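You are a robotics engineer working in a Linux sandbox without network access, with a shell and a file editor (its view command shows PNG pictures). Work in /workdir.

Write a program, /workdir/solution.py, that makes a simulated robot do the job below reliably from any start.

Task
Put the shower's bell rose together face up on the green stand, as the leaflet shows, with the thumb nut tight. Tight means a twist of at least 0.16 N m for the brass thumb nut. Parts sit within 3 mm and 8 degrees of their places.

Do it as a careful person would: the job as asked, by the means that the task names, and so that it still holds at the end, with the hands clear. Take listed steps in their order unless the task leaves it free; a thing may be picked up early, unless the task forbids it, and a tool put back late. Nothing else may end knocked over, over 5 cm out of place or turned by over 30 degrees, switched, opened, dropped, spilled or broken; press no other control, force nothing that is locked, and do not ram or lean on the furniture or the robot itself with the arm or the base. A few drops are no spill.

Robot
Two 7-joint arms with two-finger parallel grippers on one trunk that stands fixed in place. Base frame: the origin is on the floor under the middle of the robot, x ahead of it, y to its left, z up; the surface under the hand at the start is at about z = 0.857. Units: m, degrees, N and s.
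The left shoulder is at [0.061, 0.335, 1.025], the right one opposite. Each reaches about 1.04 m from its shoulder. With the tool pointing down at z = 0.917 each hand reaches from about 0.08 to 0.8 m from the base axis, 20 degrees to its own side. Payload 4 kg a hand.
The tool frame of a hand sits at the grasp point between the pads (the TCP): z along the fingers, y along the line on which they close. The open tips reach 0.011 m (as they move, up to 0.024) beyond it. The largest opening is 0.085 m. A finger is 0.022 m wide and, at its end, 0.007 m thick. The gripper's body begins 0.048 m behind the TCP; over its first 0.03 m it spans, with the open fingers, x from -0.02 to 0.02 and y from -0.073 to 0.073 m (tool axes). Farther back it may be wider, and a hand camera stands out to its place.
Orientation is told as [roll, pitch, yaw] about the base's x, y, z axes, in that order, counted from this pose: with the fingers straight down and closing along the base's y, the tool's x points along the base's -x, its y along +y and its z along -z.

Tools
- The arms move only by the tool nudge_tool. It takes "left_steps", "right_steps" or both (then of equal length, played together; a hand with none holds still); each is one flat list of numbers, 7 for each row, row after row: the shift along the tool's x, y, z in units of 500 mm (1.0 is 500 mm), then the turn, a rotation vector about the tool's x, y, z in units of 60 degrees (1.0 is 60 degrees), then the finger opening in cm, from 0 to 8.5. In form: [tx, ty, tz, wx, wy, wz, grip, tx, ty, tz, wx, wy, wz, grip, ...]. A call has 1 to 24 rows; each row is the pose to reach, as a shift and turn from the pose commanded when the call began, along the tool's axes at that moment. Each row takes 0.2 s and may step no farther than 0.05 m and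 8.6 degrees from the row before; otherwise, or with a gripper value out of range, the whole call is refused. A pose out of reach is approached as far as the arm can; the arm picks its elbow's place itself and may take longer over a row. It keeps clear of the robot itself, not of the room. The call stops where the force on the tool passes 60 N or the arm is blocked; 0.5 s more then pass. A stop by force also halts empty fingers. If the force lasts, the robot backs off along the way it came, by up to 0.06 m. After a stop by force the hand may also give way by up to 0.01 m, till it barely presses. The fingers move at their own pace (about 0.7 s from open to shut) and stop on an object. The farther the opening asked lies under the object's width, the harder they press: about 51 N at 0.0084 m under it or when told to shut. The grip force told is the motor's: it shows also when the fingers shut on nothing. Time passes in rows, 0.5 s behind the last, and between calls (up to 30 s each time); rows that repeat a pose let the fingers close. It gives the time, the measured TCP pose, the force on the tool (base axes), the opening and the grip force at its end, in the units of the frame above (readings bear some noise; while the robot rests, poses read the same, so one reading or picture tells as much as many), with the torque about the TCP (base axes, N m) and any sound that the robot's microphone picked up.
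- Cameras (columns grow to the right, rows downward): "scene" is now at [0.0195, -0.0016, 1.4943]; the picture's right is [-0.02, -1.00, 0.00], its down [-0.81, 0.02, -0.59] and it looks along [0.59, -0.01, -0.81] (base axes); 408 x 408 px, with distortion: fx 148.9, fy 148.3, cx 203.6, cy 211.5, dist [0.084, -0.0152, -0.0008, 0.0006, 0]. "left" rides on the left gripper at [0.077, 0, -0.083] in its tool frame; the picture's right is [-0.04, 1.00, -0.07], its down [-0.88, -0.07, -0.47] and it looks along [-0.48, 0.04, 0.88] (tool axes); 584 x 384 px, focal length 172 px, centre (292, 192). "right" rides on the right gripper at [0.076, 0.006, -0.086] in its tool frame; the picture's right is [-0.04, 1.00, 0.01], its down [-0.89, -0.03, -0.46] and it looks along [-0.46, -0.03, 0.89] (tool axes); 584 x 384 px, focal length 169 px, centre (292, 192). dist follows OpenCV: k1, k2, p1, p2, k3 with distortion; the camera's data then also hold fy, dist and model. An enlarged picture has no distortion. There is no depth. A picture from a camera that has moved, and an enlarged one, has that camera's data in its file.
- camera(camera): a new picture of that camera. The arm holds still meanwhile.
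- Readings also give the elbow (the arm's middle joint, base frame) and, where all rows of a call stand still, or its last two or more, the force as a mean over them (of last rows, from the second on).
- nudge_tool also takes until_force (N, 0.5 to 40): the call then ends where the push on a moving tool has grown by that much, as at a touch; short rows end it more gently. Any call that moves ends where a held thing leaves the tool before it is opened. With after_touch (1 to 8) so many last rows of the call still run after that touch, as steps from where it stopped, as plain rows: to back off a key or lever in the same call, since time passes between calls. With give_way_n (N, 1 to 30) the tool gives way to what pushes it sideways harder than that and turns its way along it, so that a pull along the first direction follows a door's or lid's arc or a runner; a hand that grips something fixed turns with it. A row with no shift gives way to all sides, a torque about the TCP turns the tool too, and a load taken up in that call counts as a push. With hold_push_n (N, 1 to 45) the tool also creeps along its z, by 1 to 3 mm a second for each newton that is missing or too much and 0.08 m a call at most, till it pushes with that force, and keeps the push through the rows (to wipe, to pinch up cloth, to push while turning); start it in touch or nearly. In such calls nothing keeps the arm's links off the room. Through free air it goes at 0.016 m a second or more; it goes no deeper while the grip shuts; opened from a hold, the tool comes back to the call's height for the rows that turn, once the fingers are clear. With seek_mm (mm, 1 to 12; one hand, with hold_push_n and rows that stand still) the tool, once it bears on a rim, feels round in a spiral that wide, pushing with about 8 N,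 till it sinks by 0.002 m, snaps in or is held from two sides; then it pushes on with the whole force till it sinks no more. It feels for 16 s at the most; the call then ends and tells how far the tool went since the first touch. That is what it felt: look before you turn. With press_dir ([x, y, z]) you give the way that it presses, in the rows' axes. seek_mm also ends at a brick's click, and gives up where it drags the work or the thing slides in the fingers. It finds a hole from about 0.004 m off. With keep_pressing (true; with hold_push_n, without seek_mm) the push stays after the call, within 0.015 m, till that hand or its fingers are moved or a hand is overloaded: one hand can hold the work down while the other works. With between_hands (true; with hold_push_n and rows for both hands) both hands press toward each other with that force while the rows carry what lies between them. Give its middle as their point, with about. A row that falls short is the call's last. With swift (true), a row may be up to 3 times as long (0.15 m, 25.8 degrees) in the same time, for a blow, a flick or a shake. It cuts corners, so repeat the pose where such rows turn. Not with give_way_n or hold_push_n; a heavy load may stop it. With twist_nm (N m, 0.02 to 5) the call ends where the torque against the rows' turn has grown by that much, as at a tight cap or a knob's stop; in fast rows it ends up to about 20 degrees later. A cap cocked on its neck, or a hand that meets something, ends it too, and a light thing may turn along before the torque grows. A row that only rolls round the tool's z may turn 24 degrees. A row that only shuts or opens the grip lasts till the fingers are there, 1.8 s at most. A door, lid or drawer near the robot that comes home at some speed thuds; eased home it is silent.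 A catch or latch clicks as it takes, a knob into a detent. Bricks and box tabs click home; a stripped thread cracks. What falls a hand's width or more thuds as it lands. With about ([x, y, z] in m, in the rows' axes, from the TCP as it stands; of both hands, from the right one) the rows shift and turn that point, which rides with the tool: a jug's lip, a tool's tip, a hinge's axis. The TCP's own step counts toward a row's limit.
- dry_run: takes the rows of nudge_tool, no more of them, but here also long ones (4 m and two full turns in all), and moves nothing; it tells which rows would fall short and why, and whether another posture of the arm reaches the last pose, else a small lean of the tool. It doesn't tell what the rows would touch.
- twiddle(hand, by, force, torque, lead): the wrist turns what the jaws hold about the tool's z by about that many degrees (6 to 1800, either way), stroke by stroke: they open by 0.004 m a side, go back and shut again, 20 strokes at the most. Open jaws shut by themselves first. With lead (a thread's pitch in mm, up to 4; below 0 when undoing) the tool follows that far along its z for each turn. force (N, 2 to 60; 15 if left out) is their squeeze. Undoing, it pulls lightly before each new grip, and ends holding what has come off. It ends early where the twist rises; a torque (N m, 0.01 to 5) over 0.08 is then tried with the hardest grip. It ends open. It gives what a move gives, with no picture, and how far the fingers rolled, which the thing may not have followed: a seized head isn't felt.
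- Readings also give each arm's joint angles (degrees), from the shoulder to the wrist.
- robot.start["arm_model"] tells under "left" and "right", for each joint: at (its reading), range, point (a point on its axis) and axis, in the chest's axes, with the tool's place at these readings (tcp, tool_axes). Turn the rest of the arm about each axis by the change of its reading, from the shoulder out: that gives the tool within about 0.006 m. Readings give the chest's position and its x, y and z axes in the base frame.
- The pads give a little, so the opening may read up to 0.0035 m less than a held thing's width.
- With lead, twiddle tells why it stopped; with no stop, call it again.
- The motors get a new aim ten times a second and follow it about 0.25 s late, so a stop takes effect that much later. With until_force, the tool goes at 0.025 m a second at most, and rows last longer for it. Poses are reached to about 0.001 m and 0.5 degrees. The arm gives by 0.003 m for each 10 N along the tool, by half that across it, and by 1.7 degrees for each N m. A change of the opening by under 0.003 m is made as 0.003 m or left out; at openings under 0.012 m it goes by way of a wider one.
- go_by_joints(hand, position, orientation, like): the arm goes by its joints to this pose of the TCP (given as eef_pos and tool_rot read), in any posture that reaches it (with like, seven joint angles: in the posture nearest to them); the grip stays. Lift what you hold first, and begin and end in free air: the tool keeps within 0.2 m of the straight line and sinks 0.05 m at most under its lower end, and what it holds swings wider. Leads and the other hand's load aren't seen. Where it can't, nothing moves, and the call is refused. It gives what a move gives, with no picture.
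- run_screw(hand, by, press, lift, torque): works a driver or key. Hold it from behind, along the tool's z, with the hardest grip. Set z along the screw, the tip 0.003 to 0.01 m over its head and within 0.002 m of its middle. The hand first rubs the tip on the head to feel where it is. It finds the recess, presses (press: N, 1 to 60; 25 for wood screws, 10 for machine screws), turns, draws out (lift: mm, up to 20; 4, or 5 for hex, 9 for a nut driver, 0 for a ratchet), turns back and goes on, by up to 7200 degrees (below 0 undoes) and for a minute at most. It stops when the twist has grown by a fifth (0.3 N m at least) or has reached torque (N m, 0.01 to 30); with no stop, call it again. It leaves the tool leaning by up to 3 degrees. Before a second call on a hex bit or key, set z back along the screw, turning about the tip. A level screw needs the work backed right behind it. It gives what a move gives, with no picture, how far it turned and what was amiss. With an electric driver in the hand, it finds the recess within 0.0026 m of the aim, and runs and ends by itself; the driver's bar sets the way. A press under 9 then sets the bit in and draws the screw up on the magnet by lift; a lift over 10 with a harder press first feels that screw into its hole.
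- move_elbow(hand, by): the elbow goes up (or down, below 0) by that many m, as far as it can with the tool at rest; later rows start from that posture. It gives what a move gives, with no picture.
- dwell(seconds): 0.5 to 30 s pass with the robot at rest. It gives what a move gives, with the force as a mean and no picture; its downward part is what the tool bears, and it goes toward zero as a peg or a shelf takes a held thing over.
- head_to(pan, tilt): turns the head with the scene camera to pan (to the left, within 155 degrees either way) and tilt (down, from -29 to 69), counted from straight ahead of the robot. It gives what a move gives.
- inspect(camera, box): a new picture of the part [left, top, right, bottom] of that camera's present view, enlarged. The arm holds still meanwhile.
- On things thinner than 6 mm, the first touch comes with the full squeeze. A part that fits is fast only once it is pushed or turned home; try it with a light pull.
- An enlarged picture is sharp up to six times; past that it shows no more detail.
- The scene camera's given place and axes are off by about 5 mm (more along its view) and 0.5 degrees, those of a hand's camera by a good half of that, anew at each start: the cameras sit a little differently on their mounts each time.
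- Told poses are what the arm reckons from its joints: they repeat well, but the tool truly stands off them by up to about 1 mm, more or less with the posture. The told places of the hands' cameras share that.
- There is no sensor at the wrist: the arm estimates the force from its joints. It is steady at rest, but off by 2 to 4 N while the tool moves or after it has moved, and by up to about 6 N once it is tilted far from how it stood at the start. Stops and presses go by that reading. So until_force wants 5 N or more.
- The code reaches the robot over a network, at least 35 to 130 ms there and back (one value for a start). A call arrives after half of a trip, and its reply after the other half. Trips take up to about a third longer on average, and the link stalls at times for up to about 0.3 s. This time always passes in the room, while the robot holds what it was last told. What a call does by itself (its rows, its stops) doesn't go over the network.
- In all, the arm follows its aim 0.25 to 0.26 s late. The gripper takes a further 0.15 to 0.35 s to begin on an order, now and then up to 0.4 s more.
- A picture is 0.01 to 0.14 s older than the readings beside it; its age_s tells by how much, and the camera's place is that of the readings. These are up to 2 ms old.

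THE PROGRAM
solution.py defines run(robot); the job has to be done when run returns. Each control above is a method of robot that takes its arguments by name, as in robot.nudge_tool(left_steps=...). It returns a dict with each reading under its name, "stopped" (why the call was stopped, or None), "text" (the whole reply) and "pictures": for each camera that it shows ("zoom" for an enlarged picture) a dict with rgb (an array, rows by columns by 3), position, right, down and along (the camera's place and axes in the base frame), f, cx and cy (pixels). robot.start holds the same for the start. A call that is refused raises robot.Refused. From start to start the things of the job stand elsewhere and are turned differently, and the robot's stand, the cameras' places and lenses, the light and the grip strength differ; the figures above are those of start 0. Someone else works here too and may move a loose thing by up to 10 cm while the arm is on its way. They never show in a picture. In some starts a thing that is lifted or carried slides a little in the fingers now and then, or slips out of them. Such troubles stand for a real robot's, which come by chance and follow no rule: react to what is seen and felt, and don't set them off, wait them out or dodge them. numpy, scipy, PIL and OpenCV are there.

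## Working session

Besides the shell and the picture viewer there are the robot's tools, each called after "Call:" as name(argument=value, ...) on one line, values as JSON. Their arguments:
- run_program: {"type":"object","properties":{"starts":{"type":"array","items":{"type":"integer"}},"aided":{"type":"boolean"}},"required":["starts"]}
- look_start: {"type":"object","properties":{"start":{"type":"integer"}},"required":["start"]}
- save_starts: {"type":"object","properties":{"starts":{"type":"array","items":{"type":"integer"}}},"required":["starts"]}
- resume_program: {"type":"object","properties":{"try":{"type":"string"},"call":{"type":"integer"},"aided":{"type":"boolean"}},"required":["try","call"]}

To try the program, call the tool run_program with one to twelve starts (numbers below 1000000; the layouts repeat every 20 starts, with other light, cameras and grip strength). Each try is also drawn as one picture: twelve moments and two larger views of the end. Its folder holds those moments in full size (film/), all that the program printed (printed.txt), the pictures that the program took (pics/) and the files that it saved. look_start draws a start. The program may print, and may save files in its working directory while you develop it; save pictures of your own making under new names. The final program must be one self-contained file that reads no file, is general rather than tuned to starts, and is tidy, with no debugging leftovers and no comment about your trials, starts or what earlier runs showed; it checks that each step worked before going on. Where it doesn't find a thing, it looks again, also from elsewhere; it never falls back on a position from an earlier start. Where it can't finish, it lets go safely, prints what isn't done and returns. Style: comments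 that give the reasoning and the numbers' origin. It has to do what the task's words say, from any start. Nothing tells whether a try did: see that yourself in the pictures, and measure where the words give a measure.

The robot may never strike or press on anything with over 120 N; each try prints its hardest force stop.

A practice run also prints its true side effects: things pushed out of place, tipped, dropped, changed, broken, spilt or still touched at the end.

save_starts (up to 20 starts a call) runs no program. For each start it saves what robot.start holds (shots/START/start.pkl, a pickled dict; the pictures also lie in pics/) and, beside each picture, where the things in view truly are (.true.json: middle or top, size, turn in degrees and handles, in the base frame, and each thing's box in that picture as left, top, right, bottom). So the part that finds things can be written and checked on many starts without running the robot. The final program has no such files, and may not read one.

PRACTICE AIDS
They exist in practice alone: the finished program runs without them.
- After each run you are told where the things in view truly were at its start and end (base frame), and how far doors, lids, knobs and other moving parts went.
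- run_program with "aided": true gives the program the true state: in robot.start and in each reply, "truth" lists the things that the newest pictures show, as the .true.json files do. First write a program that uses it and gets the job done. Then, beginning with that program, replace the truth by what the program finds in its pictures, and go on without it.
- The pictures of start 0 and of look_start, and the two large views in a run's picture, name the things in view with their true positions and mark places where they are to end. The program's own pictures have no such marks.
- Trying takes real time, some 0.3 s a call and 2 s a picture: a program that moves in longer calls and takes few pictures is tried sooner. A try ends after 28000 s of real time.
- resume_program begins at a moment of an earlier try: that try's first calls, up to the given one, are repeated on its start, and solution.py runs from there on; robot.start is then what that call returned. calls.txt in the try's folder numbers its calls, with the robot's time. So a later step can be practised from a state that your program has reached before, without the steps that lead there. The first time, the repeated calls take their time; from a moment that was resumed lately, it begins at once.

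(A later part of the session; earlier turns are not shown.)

Call:
run_program(starts=[94,95,96,97,98,99,100,101,102,103])

```text
start 94: the program ran to its end; ended at 633 s after 324 calls; force stops 0; side effects: none; picture: runs/046_start94/film.png
truly, at the start (base frame, m): green holding stand middle [0.399, -0.26, 0.879], turned -167.0 degrees; chrome bell middle [0.447, -0.044, 0.909], turned -17.0 degrees; green flow limiter middle [0.338, -0.044, 0.874], turned -120.0 degrees; yellow grit screen middle [0.331, 0.073, 0.874], turned 90.0 degrees; white spreader disc middle [0.371, 0.166, 0.877], turned 98.0 degrees; black rubber gasket middle [0.422, 0.056, 0.873], turned -121.0 degrees; grey nozzle plate middle [0.451, 0.14, 0.874], turned 119.0 degrees; brass thumb nut middle [0.37, 0.016, 0.877], turned -54.0 degrees; blue parts board middle [0.405, 0.045, 0.869], turned -89.0 degrees; comb middle [0.565, 0.08, 0.866], turned 106.0 degrees; mini shower gel bottle flip top middle [0.578, -0.28, 0.938], turned to -0.0 degrees (shut 0.0, open 150.0); empty bulb box middle [0.666, 0.176, 0.941], turned -98.0 degrees; mini shower gel bottle flip top middle [0.576, -0.329, 0.938], turned to -0.0 degrees (shut 0.0, open 150.0); mini shower gel bottle middle [0.578, -0.28, 0.898], turned -89.0 degrees; mini shower gel bottle flip top middle [0.578, -0.379, 0.938], turned to -0.0 degrees (shut 0.0, open 150.0); mini shower gel bottle middle [0.577, -0.329, 0.898], turned -89.0 degrees
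truly, at the end (base frame, m): green holding stand middle [0.399, -0.261, 0.879], turned -167.0 degrees; chrome bell middle [0.399, -0.261, 0.924], turned -48.0 degrees; green flow limiter middle [0.399, -0.261, 0.916], turned -38.0 degrees; yellow grit screen middle [0.4, -0.26, 0.926], turned 175.0 degrees; white spreader disc middle [0.399, -0.261, 0.938], turned 96.0 degrees; black rubber gasket middle [0.398, -0.26, 0.943], turned -120.0 degrees; grey nozzle plate middle [0.398, -0.26, 0.951], turned 172.0 degrees; brass thumb nut middle [0.399, -0.261, 0.963], turned -105.0 degrees; mini shower gel bottle flip top middle [0.578, -0.28, 0.938], turned to -0.0 degrees (shut 0.0, open 150.0); mini shower gel bottle flip top middle [0.576, -0.329, 0.938], turned to -0.0 degrees (shut 0.0, open 150.0); mini shower gel bottle middle [0.578, -0.28, 0.898], turned -89.0 degrees; mini shower gel bottle flip top middle [0.578, -0.379, 0.938], turned to -0.0 degrees (shut 0.0, open 150.0); mini shower gel bottle middle [0.577, -0.329, 0.898], turned -89.0 degrees; mini shower gel bottle middle [0.579, -0.379, 0.898], turned -89.0 degrees; empty soap pack middle [0.607, -0.206, 0.885], turned -69.0 degrees; nail brush middle [0.575, -0.108, 0.878], turned 86.0 degrees
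truly, parts that move: mini shower gel bottle flip top turns from 0 (shut) to 150 (open) degrees: -0 at the start, -0 to -0 on the way, -0 at the end; mini shower gel bottle flip top turns from 0 (shut) to 150 (open) degrees: -0 at the start, -0 to -0 on the way, -0 at the end; mini shower gel bottle flip top turns from 0 (shut) to 150 (open) degrees: -0 at the start, -0 to -0 on the way, -0 at the end; mini shower gel bottle flip top turns from 0 (shut) to 150 (open) degrees: -0 at the start, -0 to -0 on the way, -0 at the end; left top bench drawer slides from 0 (shut) to 400 (open) mm: 0 at the start, 0 to 0 on the way, 0 at the end
Done: all seven parts were seen in their seats, and the thumb nut is tight.

start 95: the program ran to its end; ended at 675 s after 370 calls; force stops 0; side effects: none; picture: runs/046_start95/film.png
truly, at the start (base frame, m): green holding stand middle [0.343, -0.211, 0.879], turned 165.0 degrees; chrome bell middle [0.353, -0.066, 0.909], turned -86.0 degrees; green flow limiter middle [0.27, -0.077, 0.874], turned 134.0 degrees; yellow grit screen middle [0.283, 0.061, 0.873], turned 0.0 degrees; white spreader disc middle [0.291, 0.154, 0.876], turned -98.0 degrees; black rubber gasket middle [0.379, 0.122, 0.872], turned 157.0 degrees; grey nozzle plate middle [0.343, 0.029, 0.873], turned -37.0 degrees; brass thumb nut middle [0.28, 0.014, 0.877], turned -128.0 degrees; mini shower gel bottle flip top middle [0.454, -0.283, 0.937], turned to -0.0 degrees (shut 0.0, open 150.0); mini shower gel bottle flip top middle [0.446, -0.331, 0.937], turned to -0.0 degrees (shut 0.0, open 150.0); mini shower gel bottle middle [0.455, -0.283, 0.897], turned -96.0 degrees; mini shower gel bottle flip top middle [0.442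, -0.381, 0.937], turned to -0.0 degrees (shut 0.0, open 150.0); mini shower gel bottle middle [0.447, -0.331, 0.897], turned -96.0 degrees; empty soap pack middle [0.492, -0.213, 0.884], turned -76.0 degrees; nail brush middle [0.473, -0.113, 0.878], turned 79.0 degrees; mini shower gel bottle middle [0.443, -0.381, 0.897], turned -96.0 degrees
truly, at the end (base frame, m): green holding stand middle [0.343, -0.211, 0.879], turned 165.0 degrees; chrome bell middle [0.343, -0.212, 0.923], turned -76.0 degrees; green flow limiter middle [0.342, -0.211, 0.916], turned 91.0 degrees; yellow grit screen middle [0.343, -0.211, 0.925], turned -6.0 degrees; white spreader disc middle [0.342, -0.212, 0.937], turned -90.0 degrees; black rubber gasket middle [0.342, -0.212, 0.942], turned 157.0 degrees; grey nozzle plate middle [0.343, -0.212, 0.95], turned -22.0 degrees; brass thumb nut middle [0.343, -0.212, 0.962], turned 171.0 degrees; mini shower gel bottle flip top middle [0.454, -0.283, 0.937], turned to -0.0 degrees (shut 0.0, open 150.0); mini shower gel bottle flip top middle [0.446, -0.331, 0.937], turned to -0.0 degrees (shut 0.0, open 150.0); mini shower gel bottle middle [0.455, -0.283, 0.897], turned -96.0 degrees; mini shower gel bottle middle [0.447, -0.331, 0.897], turned -96.0 degrees; mini shower gel bottle flip top middle [0.442, -0.381, 0.937], turned to -0.0 degrees (shut 0.0, open 150.0); empty soap pack middle [0.492, -0.213, 0.884], turned -76.0 degrees; nail brush middle [0.473, -0.113, 0.878], turned 79.0 degrees; mini shower gel bottle middle [0.443, -0.381, 0.897], turned -96.0 degrees
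truly, parts that move: mini shower gel bottle flip top turns from 0 (shut) to 150 (open) degrees: -0 at the start, -0 to -0 on the way, -0 at the end; mini shower gel bottle flip top turns from 0 (shut) to 150 (open) degrees: -0 at the start, -0 to -0 on the way, -0 at the end; mini shower gel bottle flip top turns from 0 (shut) to 150 (open) degrees: -0 at the start, -0 to -0 on the way, -0 at the end; left top bench drawer slides from 0 (shut) to 400 (open) mm: 0 at the start, 0 to 0 on the way, 0 at the end; mini shower gel bottle flip top turns from 0 (shut) to 150 (open) degrees: -0 at the start, -0 to -0 on the way, -0 at the end
Done: all seven parts were seen in their seats, and the thumb nut is tight.

start 96: the program ran to its end; ended at 623 s after 335 calls; force stops 0; side effects: none; picture: runs/046_start96/film.png
truly, at the start (base frame, m): green holding stand middle [0.369, -0.239, 0.871], turned 171.0 degrees; chrome bell middle [0.449, -0.096, 0.901], turned 21.0 degrees; green flow limiter middle [0.37, -0.089, 0.866], turned 1.0 degrees; yellow grit screen middle [0.382, 0.05, 0.865], turned 36.0 degrees; white spreader disc middle [0.378, 0.114, 0.868], turned -95.0 degrees; black rubber gasket middle [0.478, 0.093, 0.864], turned -26.0 degrees; grey nozzle plate middle [0.476, 0.0, 0.865], turned 100.0 degrees; brass thumb nut middle [0.349, -0.014, 0.869], turned 147.0 degrees; mini shower gel bottle flip top middle [0.544, -0.31, 0.929], turned to -0.0 degrees (shut 0.0, open 150.0); mini shower gel bottle flip top middle [0.537, -0.359, 0.929], turned to -0.0 degrees (shut 0.0, open 150.0); mini shower gel bottle flip top middle [0.534, -0.408, 0.929], turned to -0.0 degrees (shut 0.0, open 150.0); mini shower gel bottle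 middle [0.545, -0.31, 0.889], turned -95.0 degrees; blue parts board middle [0.423, -0.001, 0.861], turned -99.0 degrees; mini shower gel bottle middle [0.538, -0.359, 0.889], turned -95.0 degrees; mini shower gel bottle middle [0.535, -0.409, 0.889], turned -95.0 degrees; nail brush middle [0.56, -0.139, 0.87], turned 80.0 degrees
truly, at the end (base frame, m): green holding stand middle [0.369, -0.239, 0.871], turned 170.0 degrees; chrome bell middle [0.369, -0.238, 0.915], turned -10.0 degrees; green flow limiter middle [0.37, -0.239, 0.908], turned -70.0 degrees; yellow grit screen middle [0.369, -0.239, 0.917], turned 34.0 degrees; white spreader disc middle [0.368, -0.238, 0.929], turned -176.0 degrees; black rubber gasket middle [0.368, -0.238, 0.934], turned -25.0 degrees; grey nozzle plate middle [0.37, -0.238, 0.942], turned 44.0 degrees; brass thumb nut middle [0.369, -0.238, 0.954], turned 20.0 degrees; mini shower gel bottle flip top middle [0.544, -0.31, 0.929], turned to -0.0 degrees (shut 0.0, open 150.0); mini shower gel bottle flip top middle [0.537, -0.359, 0.929], turned to -0.0 degrees (shut 0.0, open 150.0); mini shower gel bottle middle [0.545, -0.31, 0.889], turned -95.0 degrees; mini shower gel bottle middle [0.538, -0.359, 0.889], turned -95.0 degrees; nail brush middle [0.56, -0.139, 0.87], turned 80.0 degrees; empty soap pack middle [0.581, -0.24, 0.876], turned -75.0 degrees; mini shower gel bottle middle [0.535, -0.409, 0.889], turned -95.0 degrees; blue parts board middle [0.423, -0.001, 0.861], turned -99.0 degrees
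truly, parts that move: mini shower gel bottle flip top turns from 0 (shut) to 150 (open) degrees: -0 at the start, -0 to -0 on the way, -0 at the end; mini shower gel bottle flip top turns from 0 (shut) to 150 (open) degrees: -0 at the start, -0 to -0 on the way, -0 at the end; mini shower gel bottle flip top turns from 0 (shut) to 150 (open) degrees: -0 at the start, -0 to -0 on the way, -0 at the end; mini shower gel bottle flip top turns from 0 (shut) to 150 (open) degrees: -0 at the start, -0 to -0 on the way, -0 at the end; left top bench drawer slides from 0 (shut) to 400 (open) mm: 0 at the start, 0 to 0 on the way, 0 at the end
Done: all seven parts were seen in their seats, and the thumb nut is tight.

start 97: the program ran to its end; ended at 703 s after 376 calls; force stops 0; side effects: none; picture: runs/046_start97/film.png
truly, at the start (base frame, m): green holding stand middle [0.4, -0.185, 0.883], turned -158.0 degrees; chrome bell middle [0.372, -0.038, 0.913], turned -92.0 degrees; green flow limiter middle [0.291, -0.044, 0.878], turned -104.0 degrees; yellow grit screen middle [0.289, 0.081, 0.877], turned 56.0 degrees; white spreader disc middle [0.302, 0.151, 0.88], turned 139.0 degrees; black rubber gasket middle [0.377, 0.149, 0.876], turned 130.0 degrees; grey nozzle plate middle [0.368, 0.037, 0.877], turned 29.0 degrees; brass thumb nut middle [0.288, 0.009, 0.881], turned -120.0 degrees; mini shower gel bottle flip top middle [0.497, -0.25, 0.941], turned to -0.0 degrees (shut 0.0, open 150.0); mini shower gel bottle flip top middle [0.494, -0.298, 0.941], turned to -0.0 degrees (shut 0.0, open 150.0); mini shower gel bottle flip top middle [0.495, -0.348, 0.941], turned to -0.0 degrees (shut 0.0, open 150.0); mini shower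 gel bottle middle [0.498, -0.25, 0.901], turned -91.0 degrees; mini shower gel bottle middle [0.495, -0.299, 0.901], turned -91.0 degrees; mini shower gel bottle middle [0.496, -0.348, 0.901], turned -91.0 degrees; empty soap pack middle [0.529, -0.177, 0.888], turned -71.0 degrees; nail brush middle [0.5, -0.078, 0.882], turned 84.0 degrees
truly, at the end (base frame, m): green holding stand middle [0.4, -0.185, 0.883], turned -158.0 degrees; chrome bell middle [0.4, -0.185, 0.927], turned -101.0 degrees; green flow limiter middle [0.4, -0.184, 0.92], turned -104.0 degrees; yellow grit screen middle [0.4, -0.184, 0.929], turned 58.0 degrees; white spreader disc middle [0.4, -0.184, 0.941], turned 137.0 degrees; black rubber gasket middle [0.4, -0.184, 0.946], turned 128.0 degrees; grey nozzle plate middle [0.399, -0.185, 0.954], turned 20.0 degrees; brass thumb nut middle [0.4, -0.185, 0.967], turned -169.0 degrees; mini shower gel bottle flip top middle [0.497, -0.25, 0.941], turned to -0.0 degrees (shut 0.0, open 150.0); mini shower gel bottle flip top middle [0.494, -0.298, 0.941], turned to -0.0 degrees (shut 0.0, open 150.0); mini shower gel bottle middle [0.498, -0.25, 0.901], turned -91.0 degrees; mini shower gel bottle middle [0.495, -0.299, 0.901], turned -91.0 degrees; mini shower gel bottle flip top middle [0.495, -0.348, 0.941], turned to -0.0 degrees (shut 0.0, open 150.0); empty soap pack middle [0.529, -0.177, 0.888], turned -71.0 degrees; nail brush middle [0.5, -0.078, 0.882], turned 84.0 degrees; mini shower gel bottle middle [0.496, -0.348, 0.901], turned -91.0 degrees
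truly, parts that move: mini shower gel bottle flip top turns from 0 (shut) to 150 (open) degrees: -0 at the start, -0 to -0 on the way, -0 at the end; mini shower gel bottle flip top turns from 0 (shut) to 150 (open) degrees: -0 at the start, -0 to -0 on the way, -0 at the end; mini shower gel bottle flip top turns from 0 (shut) to 150 (open) degrees: -0 at the start, -0 to -0 on the way, -0 at the end; mini shower gel bottle flip top turns from 0 (shut) to 150 (open) degrees: -0 at the start, -0 to -0 on the way, -0 at the end; left top bench drawer slides from 0 (shut) to 400 (open) mm: 0 at the start, 0 to 0 on the way, 0 at the end
The grit screen: it is no longer where it was.
Done: all seven parts were seen in their seats, and the thumb nut is tight.

start 98: the program ran to its end; ended at 706 s after 383 calls; force stops 0; side effects: none; picture: runs/046_start98/film.png
truly, at the start (base frame, m): green holding stand middle [0.463, -0.169, 0.878], turned 3.0 degrees; chrome bell middle [0.47, 0.0, 0.908], turned 6.0 degrees; green flow limiter middle [0.36, -0.017, 0.873], turned -7.0 degrees; yellow grit screen middle [0.368, 0.1, 0.873], turned 5.0 degrees; white spreader disc middle [0.4, 0.19, 0.876], turned -44.0 degrees; black rubber gasket middle [0.462, 0.099, 0.872], turned -91.0 degrees; grey nozzle plate middle [0.479, 0.188, 0.873], turned 12.0 degrees; brass thumb nut middle [0.388, 0.031, 0.876], turned 152.0 degrees; blue parts board middle [0.429, 0.089, 0.868], turned -89.0 degrees; mini shower gel bottle flip top middle [0.611, -0.216, 0.937], turned to -0.0 degrees (shut 0.0, open 150.0); mini shower gel bottle flip top middle [0.612, -0.265, 0.937], turned to -0.0 degrees (shut 0.0, open 150.0); mini shower gel bottle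 middle [0.612, -0.216, 0.897], turned -87.0 degrees; nail brush middle [0.601, -0.045, 0.877], turned 88.0 degrees; mini shower gel bottle middle [0.612, -0.265, 0.897], turned -87.0 degrees; mini shower gel bottle flip top middle [0.616, -0.315, 0.937], turned to -0.0 degrees (shut 0.0, open 150.0); empty soap pack middle [0.637, -0.141, 0.884], turned -67.0 degrees
truly, at the end (base frame, m): green holding stand middle [0.463, -0.169, 0.878], turned 3.0 degrees; chrome bell middle [0.462, -0.168, 0.922], turned 2.0 degrees; green flow limiter middle [0.462, -0.169, 0.915], turned 86.0 degrees; yellow grit screen middle [0.462, -0.169, 0.925], turned 73.0 degrees; white spreader disc middle [0.462, -0.169, 0.937], turned -61.0 degrees; black rubber gasket middle [0.462, -0.168, 0.942], turned -92.0 degrees; grey nozzle plate middle [0.463, -0.168, 0.95], turned 65.0 degrees; brass thumb nut middle [0.462, -0.168, 0.962], turned 99.0 degrees; mini shower gel bottle flip top middle [0.611, -0.216, 0.937], turned to -0.0 degrees (shut 0.0, open 150.0); mini shower gel bottle flip top middle [0.612, -0.265, 0.937], turned to -0.0 degrees (shut 0.0, open 150.0); mini shower gel bottle middle [0.612, -0.216, 0.897], turned -87.0 degrees; mini shower gel bottle flip top middle [0.616, -0.315, 0.937], turned to -0.0 degrees (shut 0.0, open 150.0); mini shower gel bottle middle [0.612, -0.265, 0.897], turned -87.0 degrees; empty soap pack middle [0.637, -0.141, 0.884], turned -67.0 degrees; nail brush middle [0.601, -0.045, 0.877], turned 88.0 degrees; mini shower gel bottle middle [0.617, -0.315, 0.897], turned -87.0 degrees
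truly, parts that move: mini shower gel bottle flip top turns from 0 (shut) to 150 (open) degrees: -0 at the start, -0 to -0 on the way, -0 at the end; mini shower gel bottle flip top turns from 0 (shut) to 150 (open) degrees: -0 at the start, -0 to -0 on the way, -0 at the end; mini shower gel bottle flip top turns from 0 (shut) to 150 (open) degrees: -0 at the start, -0 to -0 on the way, -0 at the end; mini shower gel bottle flip top turns from 0 (shut) to 150 (open) degrees: -0 at the start, -0 to -0 on the way, -0 at the end; left top bench drawer slides from 0 (shut) to 400 (open) mm: 0 at the start, 0 to 0 on the way, 0 at the end
The spreader disc: it is no longer where it was.
Done: all seven parts were seen in their seats, and the thumb nut is tight.

start 99: the program ran to its end; ended at 634 s after 358 calls; force stops 0; side effects: none; picture: runs/046_start99/film.png
truly, at the start (base frame, m): green holding stand middle [0.333, -0.138, 0.873], turned -2.0 degrees; chrome bell middle [0.367, 0.02, 0.903], turned -1.0 degrees; green flow limiter middle [0.293, -0.009, 0.868], turned -93.0 degrees; yellow grit screen middle [0.278, 0.13, 0.867], turned 31.0 degrees; white spreader disc middle [0.282, 0.183, 0.87], turned -149.0 degrees; black rubber gasket middle [0.375, 0.099, 0.866], turned -87.0 degrees; grey nozzle plate middle [0.365, 0.186, 0.867], turned 50.0 degrees; brass thumb nut middle [0.279, 0.085, 0.87], turned -149.0 degrees; empty bulb box middle [0.578, 0.238, 0.935], turned -101.0 degrees; mini shower gel bottle flip top middle [0.472, -0.214, 0.931], turned to -0.0 degrees (shut 0.0, open 150.0); blue parts board middle [0.325, 0.109, 0.863], turned -89.0 degrees; mini shower gel bottle flip top middle [0.468, -0.263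, 0.931], turned to -0.0 degrees (shut 0.0, open 150.0); comb middle [0.544, 0.108, 0.86], turned -94.0 degrees; mini shower gel bottle middle [0.472, -0.214, 0.891], turned -92.0 degrees; mini shower gel bottle flip top middle [0.468, -0.313, 0.931], turned to -0.0 degrees (shut 0.0, open 150.0); mini shower gel bottle middle [0.469, -0.263, 0.891], turned -92.0 degrees
truly, at the end (base frame, m): green holding stand middle [0.333, -0.139, 0.873], turned -2.0 degrees; chrome bell middle [0.333, -0.139, 0.917], turned -3.0 degrees; green flow limiter middle [0.333, -0.139, 0.91], turned -81.0 degrees; yellow grit screen middle [0.333, -0.139, 0.919], turned 35.0 degrees; white spreader disc middle [0.333, -0.14, 0.931], turned -148.0 degrees; black rubber gasket middle [0.333, -0.139, 0.936], turned -85.0 degrees; grey nozzle plate middle [0.332, -0.139, 0.944], turned 95.0 degrees; brass thumb nut middle [0.333, -0.139, 0.956], turned 163.0 degrees; mini shower gel bottle flip top middle [0.472, -0.214, 0.931], turned to -0.0 degrees (shut 0.0, open 150.0); mini shower gel bottle flip top middle [0.468, -0.263, 0.931], turned to -0.0 degrees (shut 0.0, open 150.0); mini shower gel bottle middle [0.472, -0.214, 0.891], turned -92.0 degrees; mini shower gel bottle middle [0.469, -0.263, 0.891], turned -92.0 degrees; mini shower gel bottle flip top middle [0.468, -0.313, 0.931], turned to -0.0 degrees (shut 0.0, open 150.0); nail brush middle [0.476, -0.043, 0.872], turned 83.0 degrees; empty soap pack middle [0.504, -0.142, 0.878], turned -72.0 degrees; mini shower gel bottle middle [0.469, -0.313, 0.891], turned -92.0 degrees
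truly, parts that move: mini shower gel bottle flip top turns from 0 (shut) to 150 (open) degrees: -0 at the start, -0 to -0 on the way, -0 at the end; mini shower gel bottle flip top turns from 0 (shut) to 150 (open) degrees: -0 at the start, -0 to -0 on the way, -0 at the end; mini shower gel bottle flip top turns from 0 (shut) to 150 (open) degrees: -0 at the start, -0 to -0 on the way, -0 at the end; mini shower gel bottle flip top turns from 0 (shut) to 150 (open) degrees: -0 at the start, -0 to -0 on the way, -0 at the end; left top bench drawer slides from 0 (shut) to 400 (open) mm: 0 at the start, 0 to 0 on the way, 0 at the end
Done: all seven parts were seen in their seats, and the thumb nut is tight.

start 100: the program ran to its end; ended at 750 s after 387 calls; force stops 0; side effects: none; picture: runs/046_start100/film.png
truly, at the start (base frame, m): green holding stand middle [0.469, -0.172, 0.873], turned -157.0 degrees; chrome bell middle [0.492, -0.001, 0.903], turned 131.0 degrees; green flow limiter middle [0.401, -0.011, 0.868], turned -156.0 degrees; yellow grit screen middle [0.401, 0.099, 0.867], turned 52.0 degrees; white spreader disc middle [0.408, 0.166, 0.87], turned -47.0 degrees; black rubber gasket middle [0.46, 0.197, 0.866], turned 100.0 degrees; grey nozzle plate middle [0.481, 0.104, 0.867], turned 40.0 degrees; brass thumb nut middle [0.391, 0.061, 0.871], turned 31.0 degrees; blue parts board middle [0.442, 0.084, 0.863], turned -83.0 degrees; empty bulb box middle [0.675, 0.253, 0.935], turned -94.0 degrees; comb middle [0.65, 0.108, 0.86], turned -102.0 degrees; nail brush middle [0.604, -0.037, 0.872], turned 90.0 degrees; mini shower gel bottle flip top middle [0.619, -0.208, 0.931], turned to -0.0 degrees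 (shut 0.0, open 150.0); mini shower gel bottle flip top middle [0.62, -0.257, 0.931], turned to -0.0 degrees (shut 0.0, open 150.0); mini shower gel bottle flip top middle [0.626, -0.307, 0.931], turned to -0.0 degrees (shut 0.0, open 150.0); mini shower gel bottle middle [0.619, -0.208, 0.891], turned -85.0 degrees
truly, at the end (base frame, m): green holding stand middle [0.469, -0.172, 0.873], turned -157.0 degrees; chrome bell middle [0.469, -0.172, 0.917], turned 142.0 degrees; green flow limiter middle [0.468, -0.172, 0.91], turned -157.0 degrees; yellow grit screen middle [0.468, -0.172, 0.919], turned 56.0 degrees; white spreader disc middle [0.469, -0.172, 0.931], turned -23.0 degrees; black rubber gasket middle [0.468, -0.172, 0.936], turned 102.0 degrees; grey nozzle plate middle [0.469, -0.172, 0.944], turned 79.0 degrees; brass thumb nut middle [0.469, -0.172, 0.957], turned -12.0 degrees; mini shower gel bottle flip top middle [0.619, -0.208, 0.931], turned to -0.0 degrees (shut 0.0, open 150.0); mini shower gel bottle flip top middle [0.62, -0.257, 0.931], turned to -0.0 degrees (shut 0.0, open 150.0); mini shower gel bottle middle [0.619, -0.208, 0.891], turned -85.0 degrees; mini shower gel bottle flip top middle [0.626, -0.307, 0.931], turned to -0.0 degrees (shut 0.0, open 150.0); mini shower gel bottle middle [0.621, -0.257, 0.891], turned -85.0 degrees; empty soap pack middle [0.642, -0.133, 0.878], turned -65.0 degrees; mini shower gel bottle middle [0.627, -0.307, 0.891], turned -85.0 degrees; nail brush middle [0.604, -0.037, 0.872], turned 90.0 degrees
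truly, parts that move: mini shower gel bottle flip top turns from 0 (shut) to 150 (open) degrees: -0 at the start, -0 to -0 on the way, -0 at the end; mini shower gel bottle flip top turns from 0 (shut) to 150 (open) degrees: -0 at the start, -0 to -0 on the way, -0 at the end; mini shower gel bottle flip top turns from 0 (shut) to 150 (open) degrees: -0 at the start, -0 to -0 on the way, -0 at the end; mini shower gel bottle flip top turns from 0 (shut) to 150 (open) degrees: -0 at the start, -0 to -0 on the way, -0 at the end; left top bench drawer slides from 0 (shut) to 400 (open) mm: 0 at the start, 0 to 0 on the way, 0 at the end
The flow limiter: it is no longer where it was.
Done: all seven parts were seen in their seats, and the thumb nut is tight.

start 101: the program ran to its end; ended at 633 s after 349 calls; force stops 0; side effects: none; picture: runs/046_start101/film.png
truly, at the start (base frame, m): green holding stand middle [0.351, -0.135, 0.881], turned -10.0 degrees; chrome bell middle [0.369, 0.007, 0.911], turned -112.0 degrees; green flow limiter middle [0.291, 0.008, 0.876], turned -58.0 degrees; yellow grit screen middle [0.262, 0.118, 0.876], turned -128.0 degrees; white spreader disc middle [0.277, 0.171, 0.879], turned -169.0 degrees; black rubber gasket middle [0.344, 0.2, 0.875], turned -174.0 degrees; grey nozzle plate middle [0.338, 0.089, 0.876], turned 51.0 degrees; brass thumb nut middle [0.262, 0.074, 0.879], turned -16.0 degrees; mini shower gel bottle flip top middle [0.511, -0.161, 0.94], turned to -0.0 degrees (shut 0.0, open 150.0); mini shower gel bottle flip top middle [0.514, -0.21, 0.94], turned to -0.0 degrees (shut 0.0, open 150.0); comb middle [0.488, 0.17, 0.868], turned 100.0 degrees; mini shower gel bottle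 flip top middle [0.521, -0.259, 0.94], turned to -0.0 degrees (shut 0.0, open 150.0); mini shower gel bottle middle [0.512, -0.161, 0.9], turned -84.0 degrees; empty bulb box middle [0.554, 0.302, 0.943], turned -93.0 degrees; mini shower gel bottle middle [0.515, -0.21, 0.9], turned -84.0 degrees; blue parts board middle [0.317, 0.09, 0.871], turned -82.0 degrees
truly, at the end (base frame, m): green holding stand middle [0.351, -0.136, 0.881], turned -10.0 degrees; chrome bell middle [0.351, -0.136, 0.926], turned -131.0 degrees; green flow limiter middle [0.352, -0.136, 0.918], turned -123.0 degrees; yellow grit screen middle [0.352, -0.136, 0.928], turned -123.0 degrees; white spreader disc middle [0.352, -0.135, 0.94], turned -170.0 degrees; black rubber gasket middle [0.35, -0.135, 0.945], turned -177.0 degrees; grey nozzle plate middle [0.351, -0.136, 0.953], turned 50.0 degrees; brass thumb nut middle [0.351, -0.136, 0.965], turned -15.0 degrees; mini shower gel bottle flip top middle [0.511, -0.161, 0.94], turned to -0.0 degrees (shut 0.0, open 150.0); mini shower gel bottle flip top middle [0.514, -0.21, 0.94], turned to -0.0 degrees (shut 0.0, open 150.0); mini shower gel bottle middle [0.512, -0.161, 0.9], turned -84.0 degrees; mini shower gel bottle flip top middle [0.521, -0.259, 0.94], turned to -0.0 degrees (shut 0.0, open 150.0); mini shower gel bottle middle [0.515, -0.21, 0.9], turned -84.0 degrees; mini shower gel bottle middle [0.522, -0.259, 0.9], turned -84.0 degrees; empty soap pack middle [0.533, -0.084, 0.887], turned -64.0 degrees; nail brush middle [0.492, 0.01, 0.88], turned 91.0 degrees
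truly, parts that move: mini shower gel bottle flip top turns from 0 (shut) to 150 (open) degrees: -0 at the start, -0 to -0 on the way, -0 at the end; mini shower gel bottle flip top turns from 0 (shut) to 150 (open) degrees: -0 at the start, -0 to -0 on the way, -0 at the end; mini shower gel bottle flip top turns from 0 (shut) to 150 (open) degrees: -0 at the start, -0 to -0 on the way, -0 at the end; left top bench drawer slides from 0 (shut) to 400 (open) mm: 0 at the start, 0 to 0 on the way, 0 at the end; mini shower gel bottle flip top turns from 0 (shut) to 150 (open) degrees: -0 at the start, -0 to -0 on the way, -0 at the end
Done: all seven parts were seen in their seats, and the thumb nut is tight.

start 102: the program ran to its end; ended at 851 s after 460 calls; force stops 0; side effects: none; picture: runs/046_start102/film.png
truly, at the start (base frame, m): green holding stand middle [0.484, -0.233, 0.881], turned -33.0 degrees; chrome bell middle [0.495, -0.065, 0.911], turned -33.0 degrees; green flow limiter middle [0.386, -0.089, 0.876], turned -16.0 degrees; yellow grit screen middle [0.371, 0.044, 0.876], turned -12.0 degrees; white spreader disc middle [0.39, 0.117, 0.879], turned -14.0 degrees; black rubber gasket middle [0.499, 0.015, 0.875], turned -82.0 degrees; grey nozzle plate middle [0.48, 0.092, 0.876], turned 45.0 degrees; brass thumb nut middle [0.395, -0.041, 0.879], turned 106.0 degrees; blue parts board middle [0.449, 0.022, 0.871], turned -86.0 degrees; mini shower gel bottle flip top middle [0.602, -0.305, 0.94], turned to -0.0 degrees (shut 0.0, open 150.0); mini shower gel bottle flip top middle [0.602, -0.354, 0.94], turned to -0.0 degrees (shut 0.0, open 150.0); mini shower gel bottle flip top middle [0.606, -0.404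, 0.94], turned to -0.0 degrees (shut 0.0, open 150.0); mini shower gel bottle middle [0.603, -0.305, 0.9], turned -88.0 degrees; mini shower gel bottle middle [0.603, -0.354, 0.9], turned -88.0 degrees; mini shower gel bottle middle [0.607, -0.404, 0.9], turned -88.0 degrees; empty bulb box middle [0.679, 0.153, 0.943], turned -97.0 degrees
truly, at the end (base frame, m): green holding stand middle [0.484, -0.233, 0.881], turned -33.0 degrees; chrome bell middle [0.484, -0.233, 0.926], turned -36.0 degrees; green flow limiter middle [0.484, -0.234, 0.918], turned 66.0 degrees; yellow grit screen middle [0.485, -0.233, 0.928], turned 50.0 degrees; white spreader disc middle [0.484, -0.233, 0.94], turned 50.0 degrees; black rubber gasket middle [0.485, -0.233, 0.945], turned -85.0 degrees; grey nozzle plate middle [0.484, -0.233, 0.953], turned 36.0 degrees; brass thumb nut middle [0.484, -0.233, 0.965], turned 115.0 degrees; mini shower gel bottle flip top middle [0.602, -0.305, 0.94], turned to -0.0 degrees (shut 0.0, open 150.0); mini shower gel bottle flip top middle [0.602, -0.354, 0.94], turned to -0.0 degrees (shut 0.0, open 150.0); mini shower gel bottle middle [0.603, -0.305, 0.9], turned -88.0 degrees; mini shower gel bottle middle [0.603, -0.354, 0.9], turned -88.0 degrees; nail brush middle [0.595, -0.134, 0.88], turned 87.0 degrees; mini shower gel bottle flip top middle [0.606, -0.404, 0.94], turned to -0.0 degrees (shut 0.0, open 150.0); empty soap pack middle [0.63, -0.23, 0.887], turned -68.0 degrees; mini shower gel bottle middle [0.607, -0.404, 0.9], turned -88.0 degrees
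truly, parts that move: mini shower gel bottle flip top turns from 0 (shut) to 150 (open) degrees: -0 at the start, -0 to -0 on the way, -0 at the end; mini shower gel bottle flip top turns from 0 (shut) to 150 (open) degrees: -0 at the start, -0 to -0 on the way, -0 at the end; mini shower gel bottle flip top turns from 0 (shut) to 150 (open) degrees: -0 at the start, -0 to -0 on the way, -0 at the end; mini shower gel bottle flip top turns from 0 (shut) to 150 (open) degrees: -0 at the start, -0 to -0 on the way, -0 at the end; left top bench drawer slides from 0 (shut) to 400 (open) mm: 0 at the start, 0 to 0 on the way, 0 at the end
The bell: it slipped out of the fingers.
Done: all seven parts were seen in their seats, and the thumb nut is tight.

start 103: the program ran to its end; ended at 695 s after 377 calls; force stops 0; side effects: none; picture: runs/046_start103/film.png
truly, at the start (base frame, m): green holding stand middle [0.472, -0.181, 0.867], turned 179.0 degrees; chrome bell middle [0.441, -0.022, 0.897], turned -80.0 degrees; green flow limiter middle [0.353, -0.02, 0.862], turned -84.0 degrees; yellow grit screen middle [0.364, 0.094, 0.862], turned 107.0 degrees; white spreader disc middle [0.358, 0.152, 0.865], turned 37.0 degrees; black rubber gasket middle [0.443, 0.059, 0.861], turned -39.0 degrees; grey nozzle plate middle [0.434, 0.136, 0.862], turned -137.0 degrees; brass thumb nut middle [0.358, 0.019, 0.865], turned -25.0 degrees; mini shower gel bottle flip top middle [0.564, -0.214, 0.926], turned to -0.0 degrees (shut 0.0, open 150.0); mini shower gel bottle flip top middle [0.562, -0.263, 0.926], turned to -0.0 degrees (shut 0.0, open 150.0); mini shower gel bottle flip top middle [0.563, -0.313, 0.926], turned to -0.0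 degrees (shut 0.0, open 150.0); mini shower gel bottle middle [0.565, -0.214, 0.886], turned -90.0 degrees; mini shower gel bottle middle [0.563, -0.263, 0.886], turned -90.0 degrees; mini shower gel bottle middle [0.564, -0.313, 0.886], turned -90.0 degrees; empty soap pack middle [0.595, -0.141, 0.873], turned -70.0 degrees; nail brush middle [0.564, -0.042, 0.866], turned 85.0 degrees
truly, at the end (base frame, m): green holding stand middle [0.472, -0.182, 0.867], turned 178.0 degrees; chrome bell middle [0.472, -0.181, 0.911], turned -64.0 degrees; green flow limiter middle [0.472, -0.181, 0.904], turned -98.0 degrees; yellow grit screen middle [0.473, -0.181, 0.914], turned 112.0 degrees; white spreader disc middle [0.472, -0.182, 0.926], turned 36.0 degrees; black rubber gasket middle [0.473, -0.182, 0.931], turned -37.0 degrees; grey nozzle plate middle [0.472, -0.181, 0.938], turned -90.0 degrees; brass thumb nut middle [0.472, -0.181, 0.951], turned -72.0 degrees; mini shower gel bottle flip top middle [0.564, -0.214, 0.926], turned to -0.0 degrees (shut 0.0, open 150.0); mini shower gel bottle flip top middle [0.562, -0.263, 0.926], turned to -0.0 degrees (shut 0.0, open 150.0); mini shower gel bottle middle [0.565, -0.214, 0.886], turned -90.0 degrees; mini shower gel bottle flip top middle [0.563, -0.313, 0.926], turned to -0.0 degrees (shut 0.0, open 150.0); mini shower gel bottle middle [0.563, -0.263, 0.886], turned -90.0 degrees; mini shower gel bottle middle [0.564, -0.313, 0.886], turned -90.0 degrees; empty soap pack middle [0.595, -0.141, 0.873], turned -70.0 degrees; nail brush middle [0.564, -0.042, 0.866], turned 85.0 degrees
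truly, parts that move: mini shower gel bottle flip top turns from 0 (shut) to 150 (open) degrees: -0 at the start, -0 to -0 on the way, -0 at the end; mini shower gel bottle flip top turns from 0 (shut) to 150 (open) degrees: -0 at the start, -0 to -0 on the way, -0 at the end; mini shower gel bottle flip top turns from 0 (shut) to 150 (open) degrees: -0 at the start, -0 to -0 on the way, -0 at the end; left top bench drawer slides from 0 (shut) to 400 (open) mm: 0 at the start, 0 to 0 on the way, 0 at the end; mini shower gel bottle flip top turns from 0 (shut) to 150 (open) degrees: -0 at the start, -0 to -0 on the way, -0 at the end
Done: all seven parts were seen in their seats, and the thumb nut is tight.
```

View /workdir/runs/046_start102/film.png

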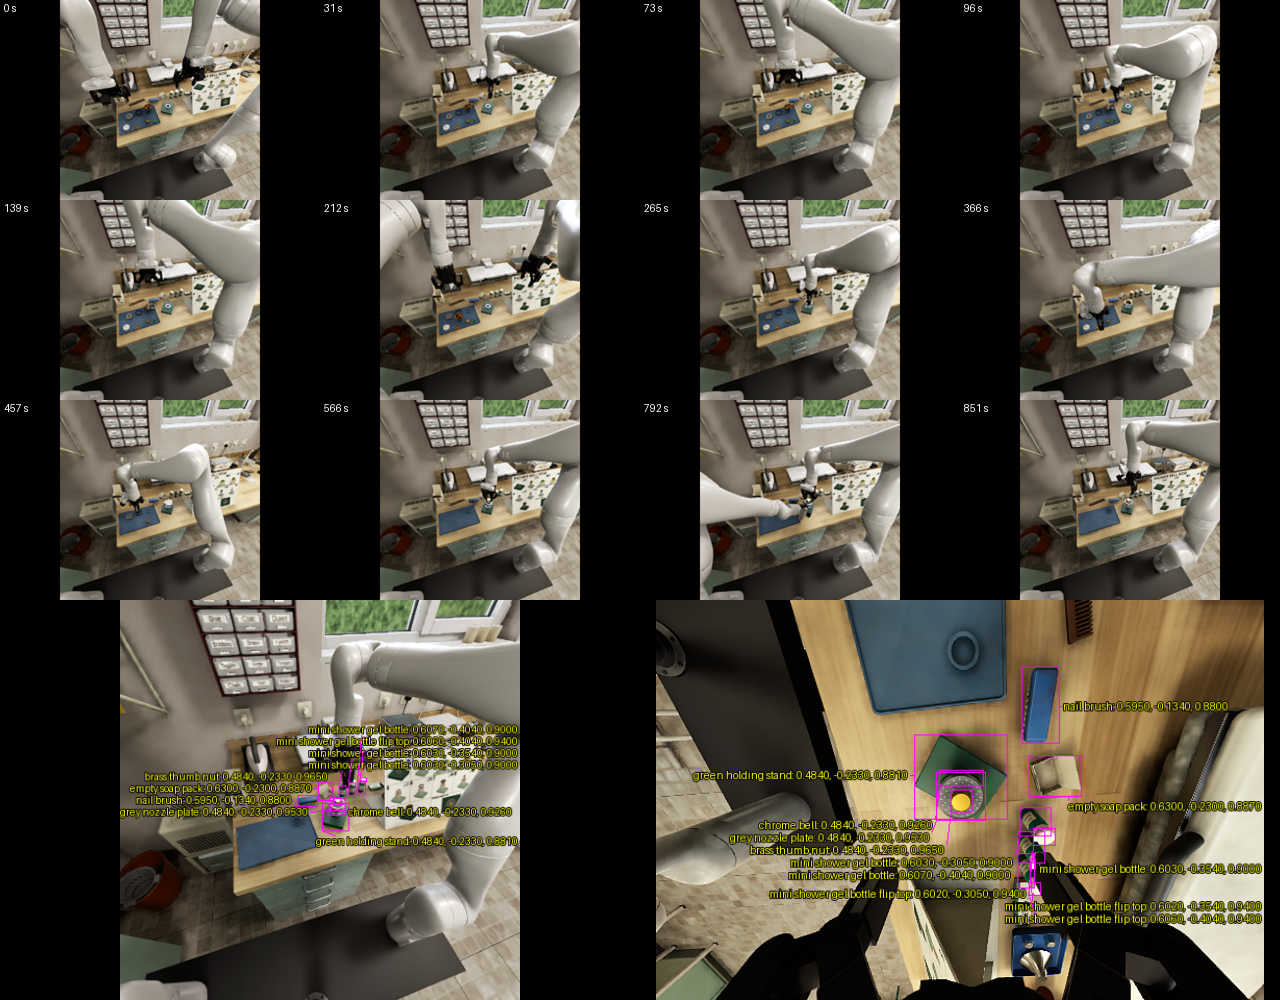

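```bash
cd /workdir; grep twiddle runs/046_start102/calls.txt | tail -5 | cut -c1-200; for d in runs/046_*; do echo $d $(grep -c "torque asked" $d/calls.txt) $(grep twiddle $d/calls.txt | wc -l) $(grep -c "left the tool" $d/calls.txt); done; cmp solution.py runs/046_start102/solution.py && echo same; cat src/x_torque.py; ls runs/046_start102/pics | wc -l; ls runs/046_start102/pics | head -4
```

```text
415 732.0 s twiddle
418 750.6 s twiddle
443 802.1 s twiddle
445 816.8 s twiddle
447 831.0 s twiddle
runs/046_start100 0 16 0
runs/046_start101 0 16 0
runs/046_start102 0 16 0
runs/046_start103 0 16 0
runs/046_start94 0 16 0
runs/046_start95 0 16 0
runs/046_start96 0 16 0
runs/046_start97 0 16 0
runs/046_start98 0 16 0
runs/046_start99 0 16 0
same

def _hook(self, stroke, yaw):
    def yaws():
        self.hand.look(self.seat(NUT), 0.3)
        return ' '.join('%s %d z%d' % (t['name'].split()[-1], t['yaw'], t['foot_top_z'][0] * 1000) for t in _S['last']['truth'] if t['name'].split()[-1] in ('stand', 'bell', 'nut') and 'foot_top_z' in t)
    print('XX', yaws())
    for T in (0.16, 0.25, 0.25, 0.3, 0.35, 0.4, 0.5, 0.6, 0.7, 0.85, 1.0):
        ok = stroke(40, T, yaw); print('XX', T, ok, yaws())
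Job.test_hook = _hook
210
000_left.json
000_left.png
000_right.json
000_right.png
```

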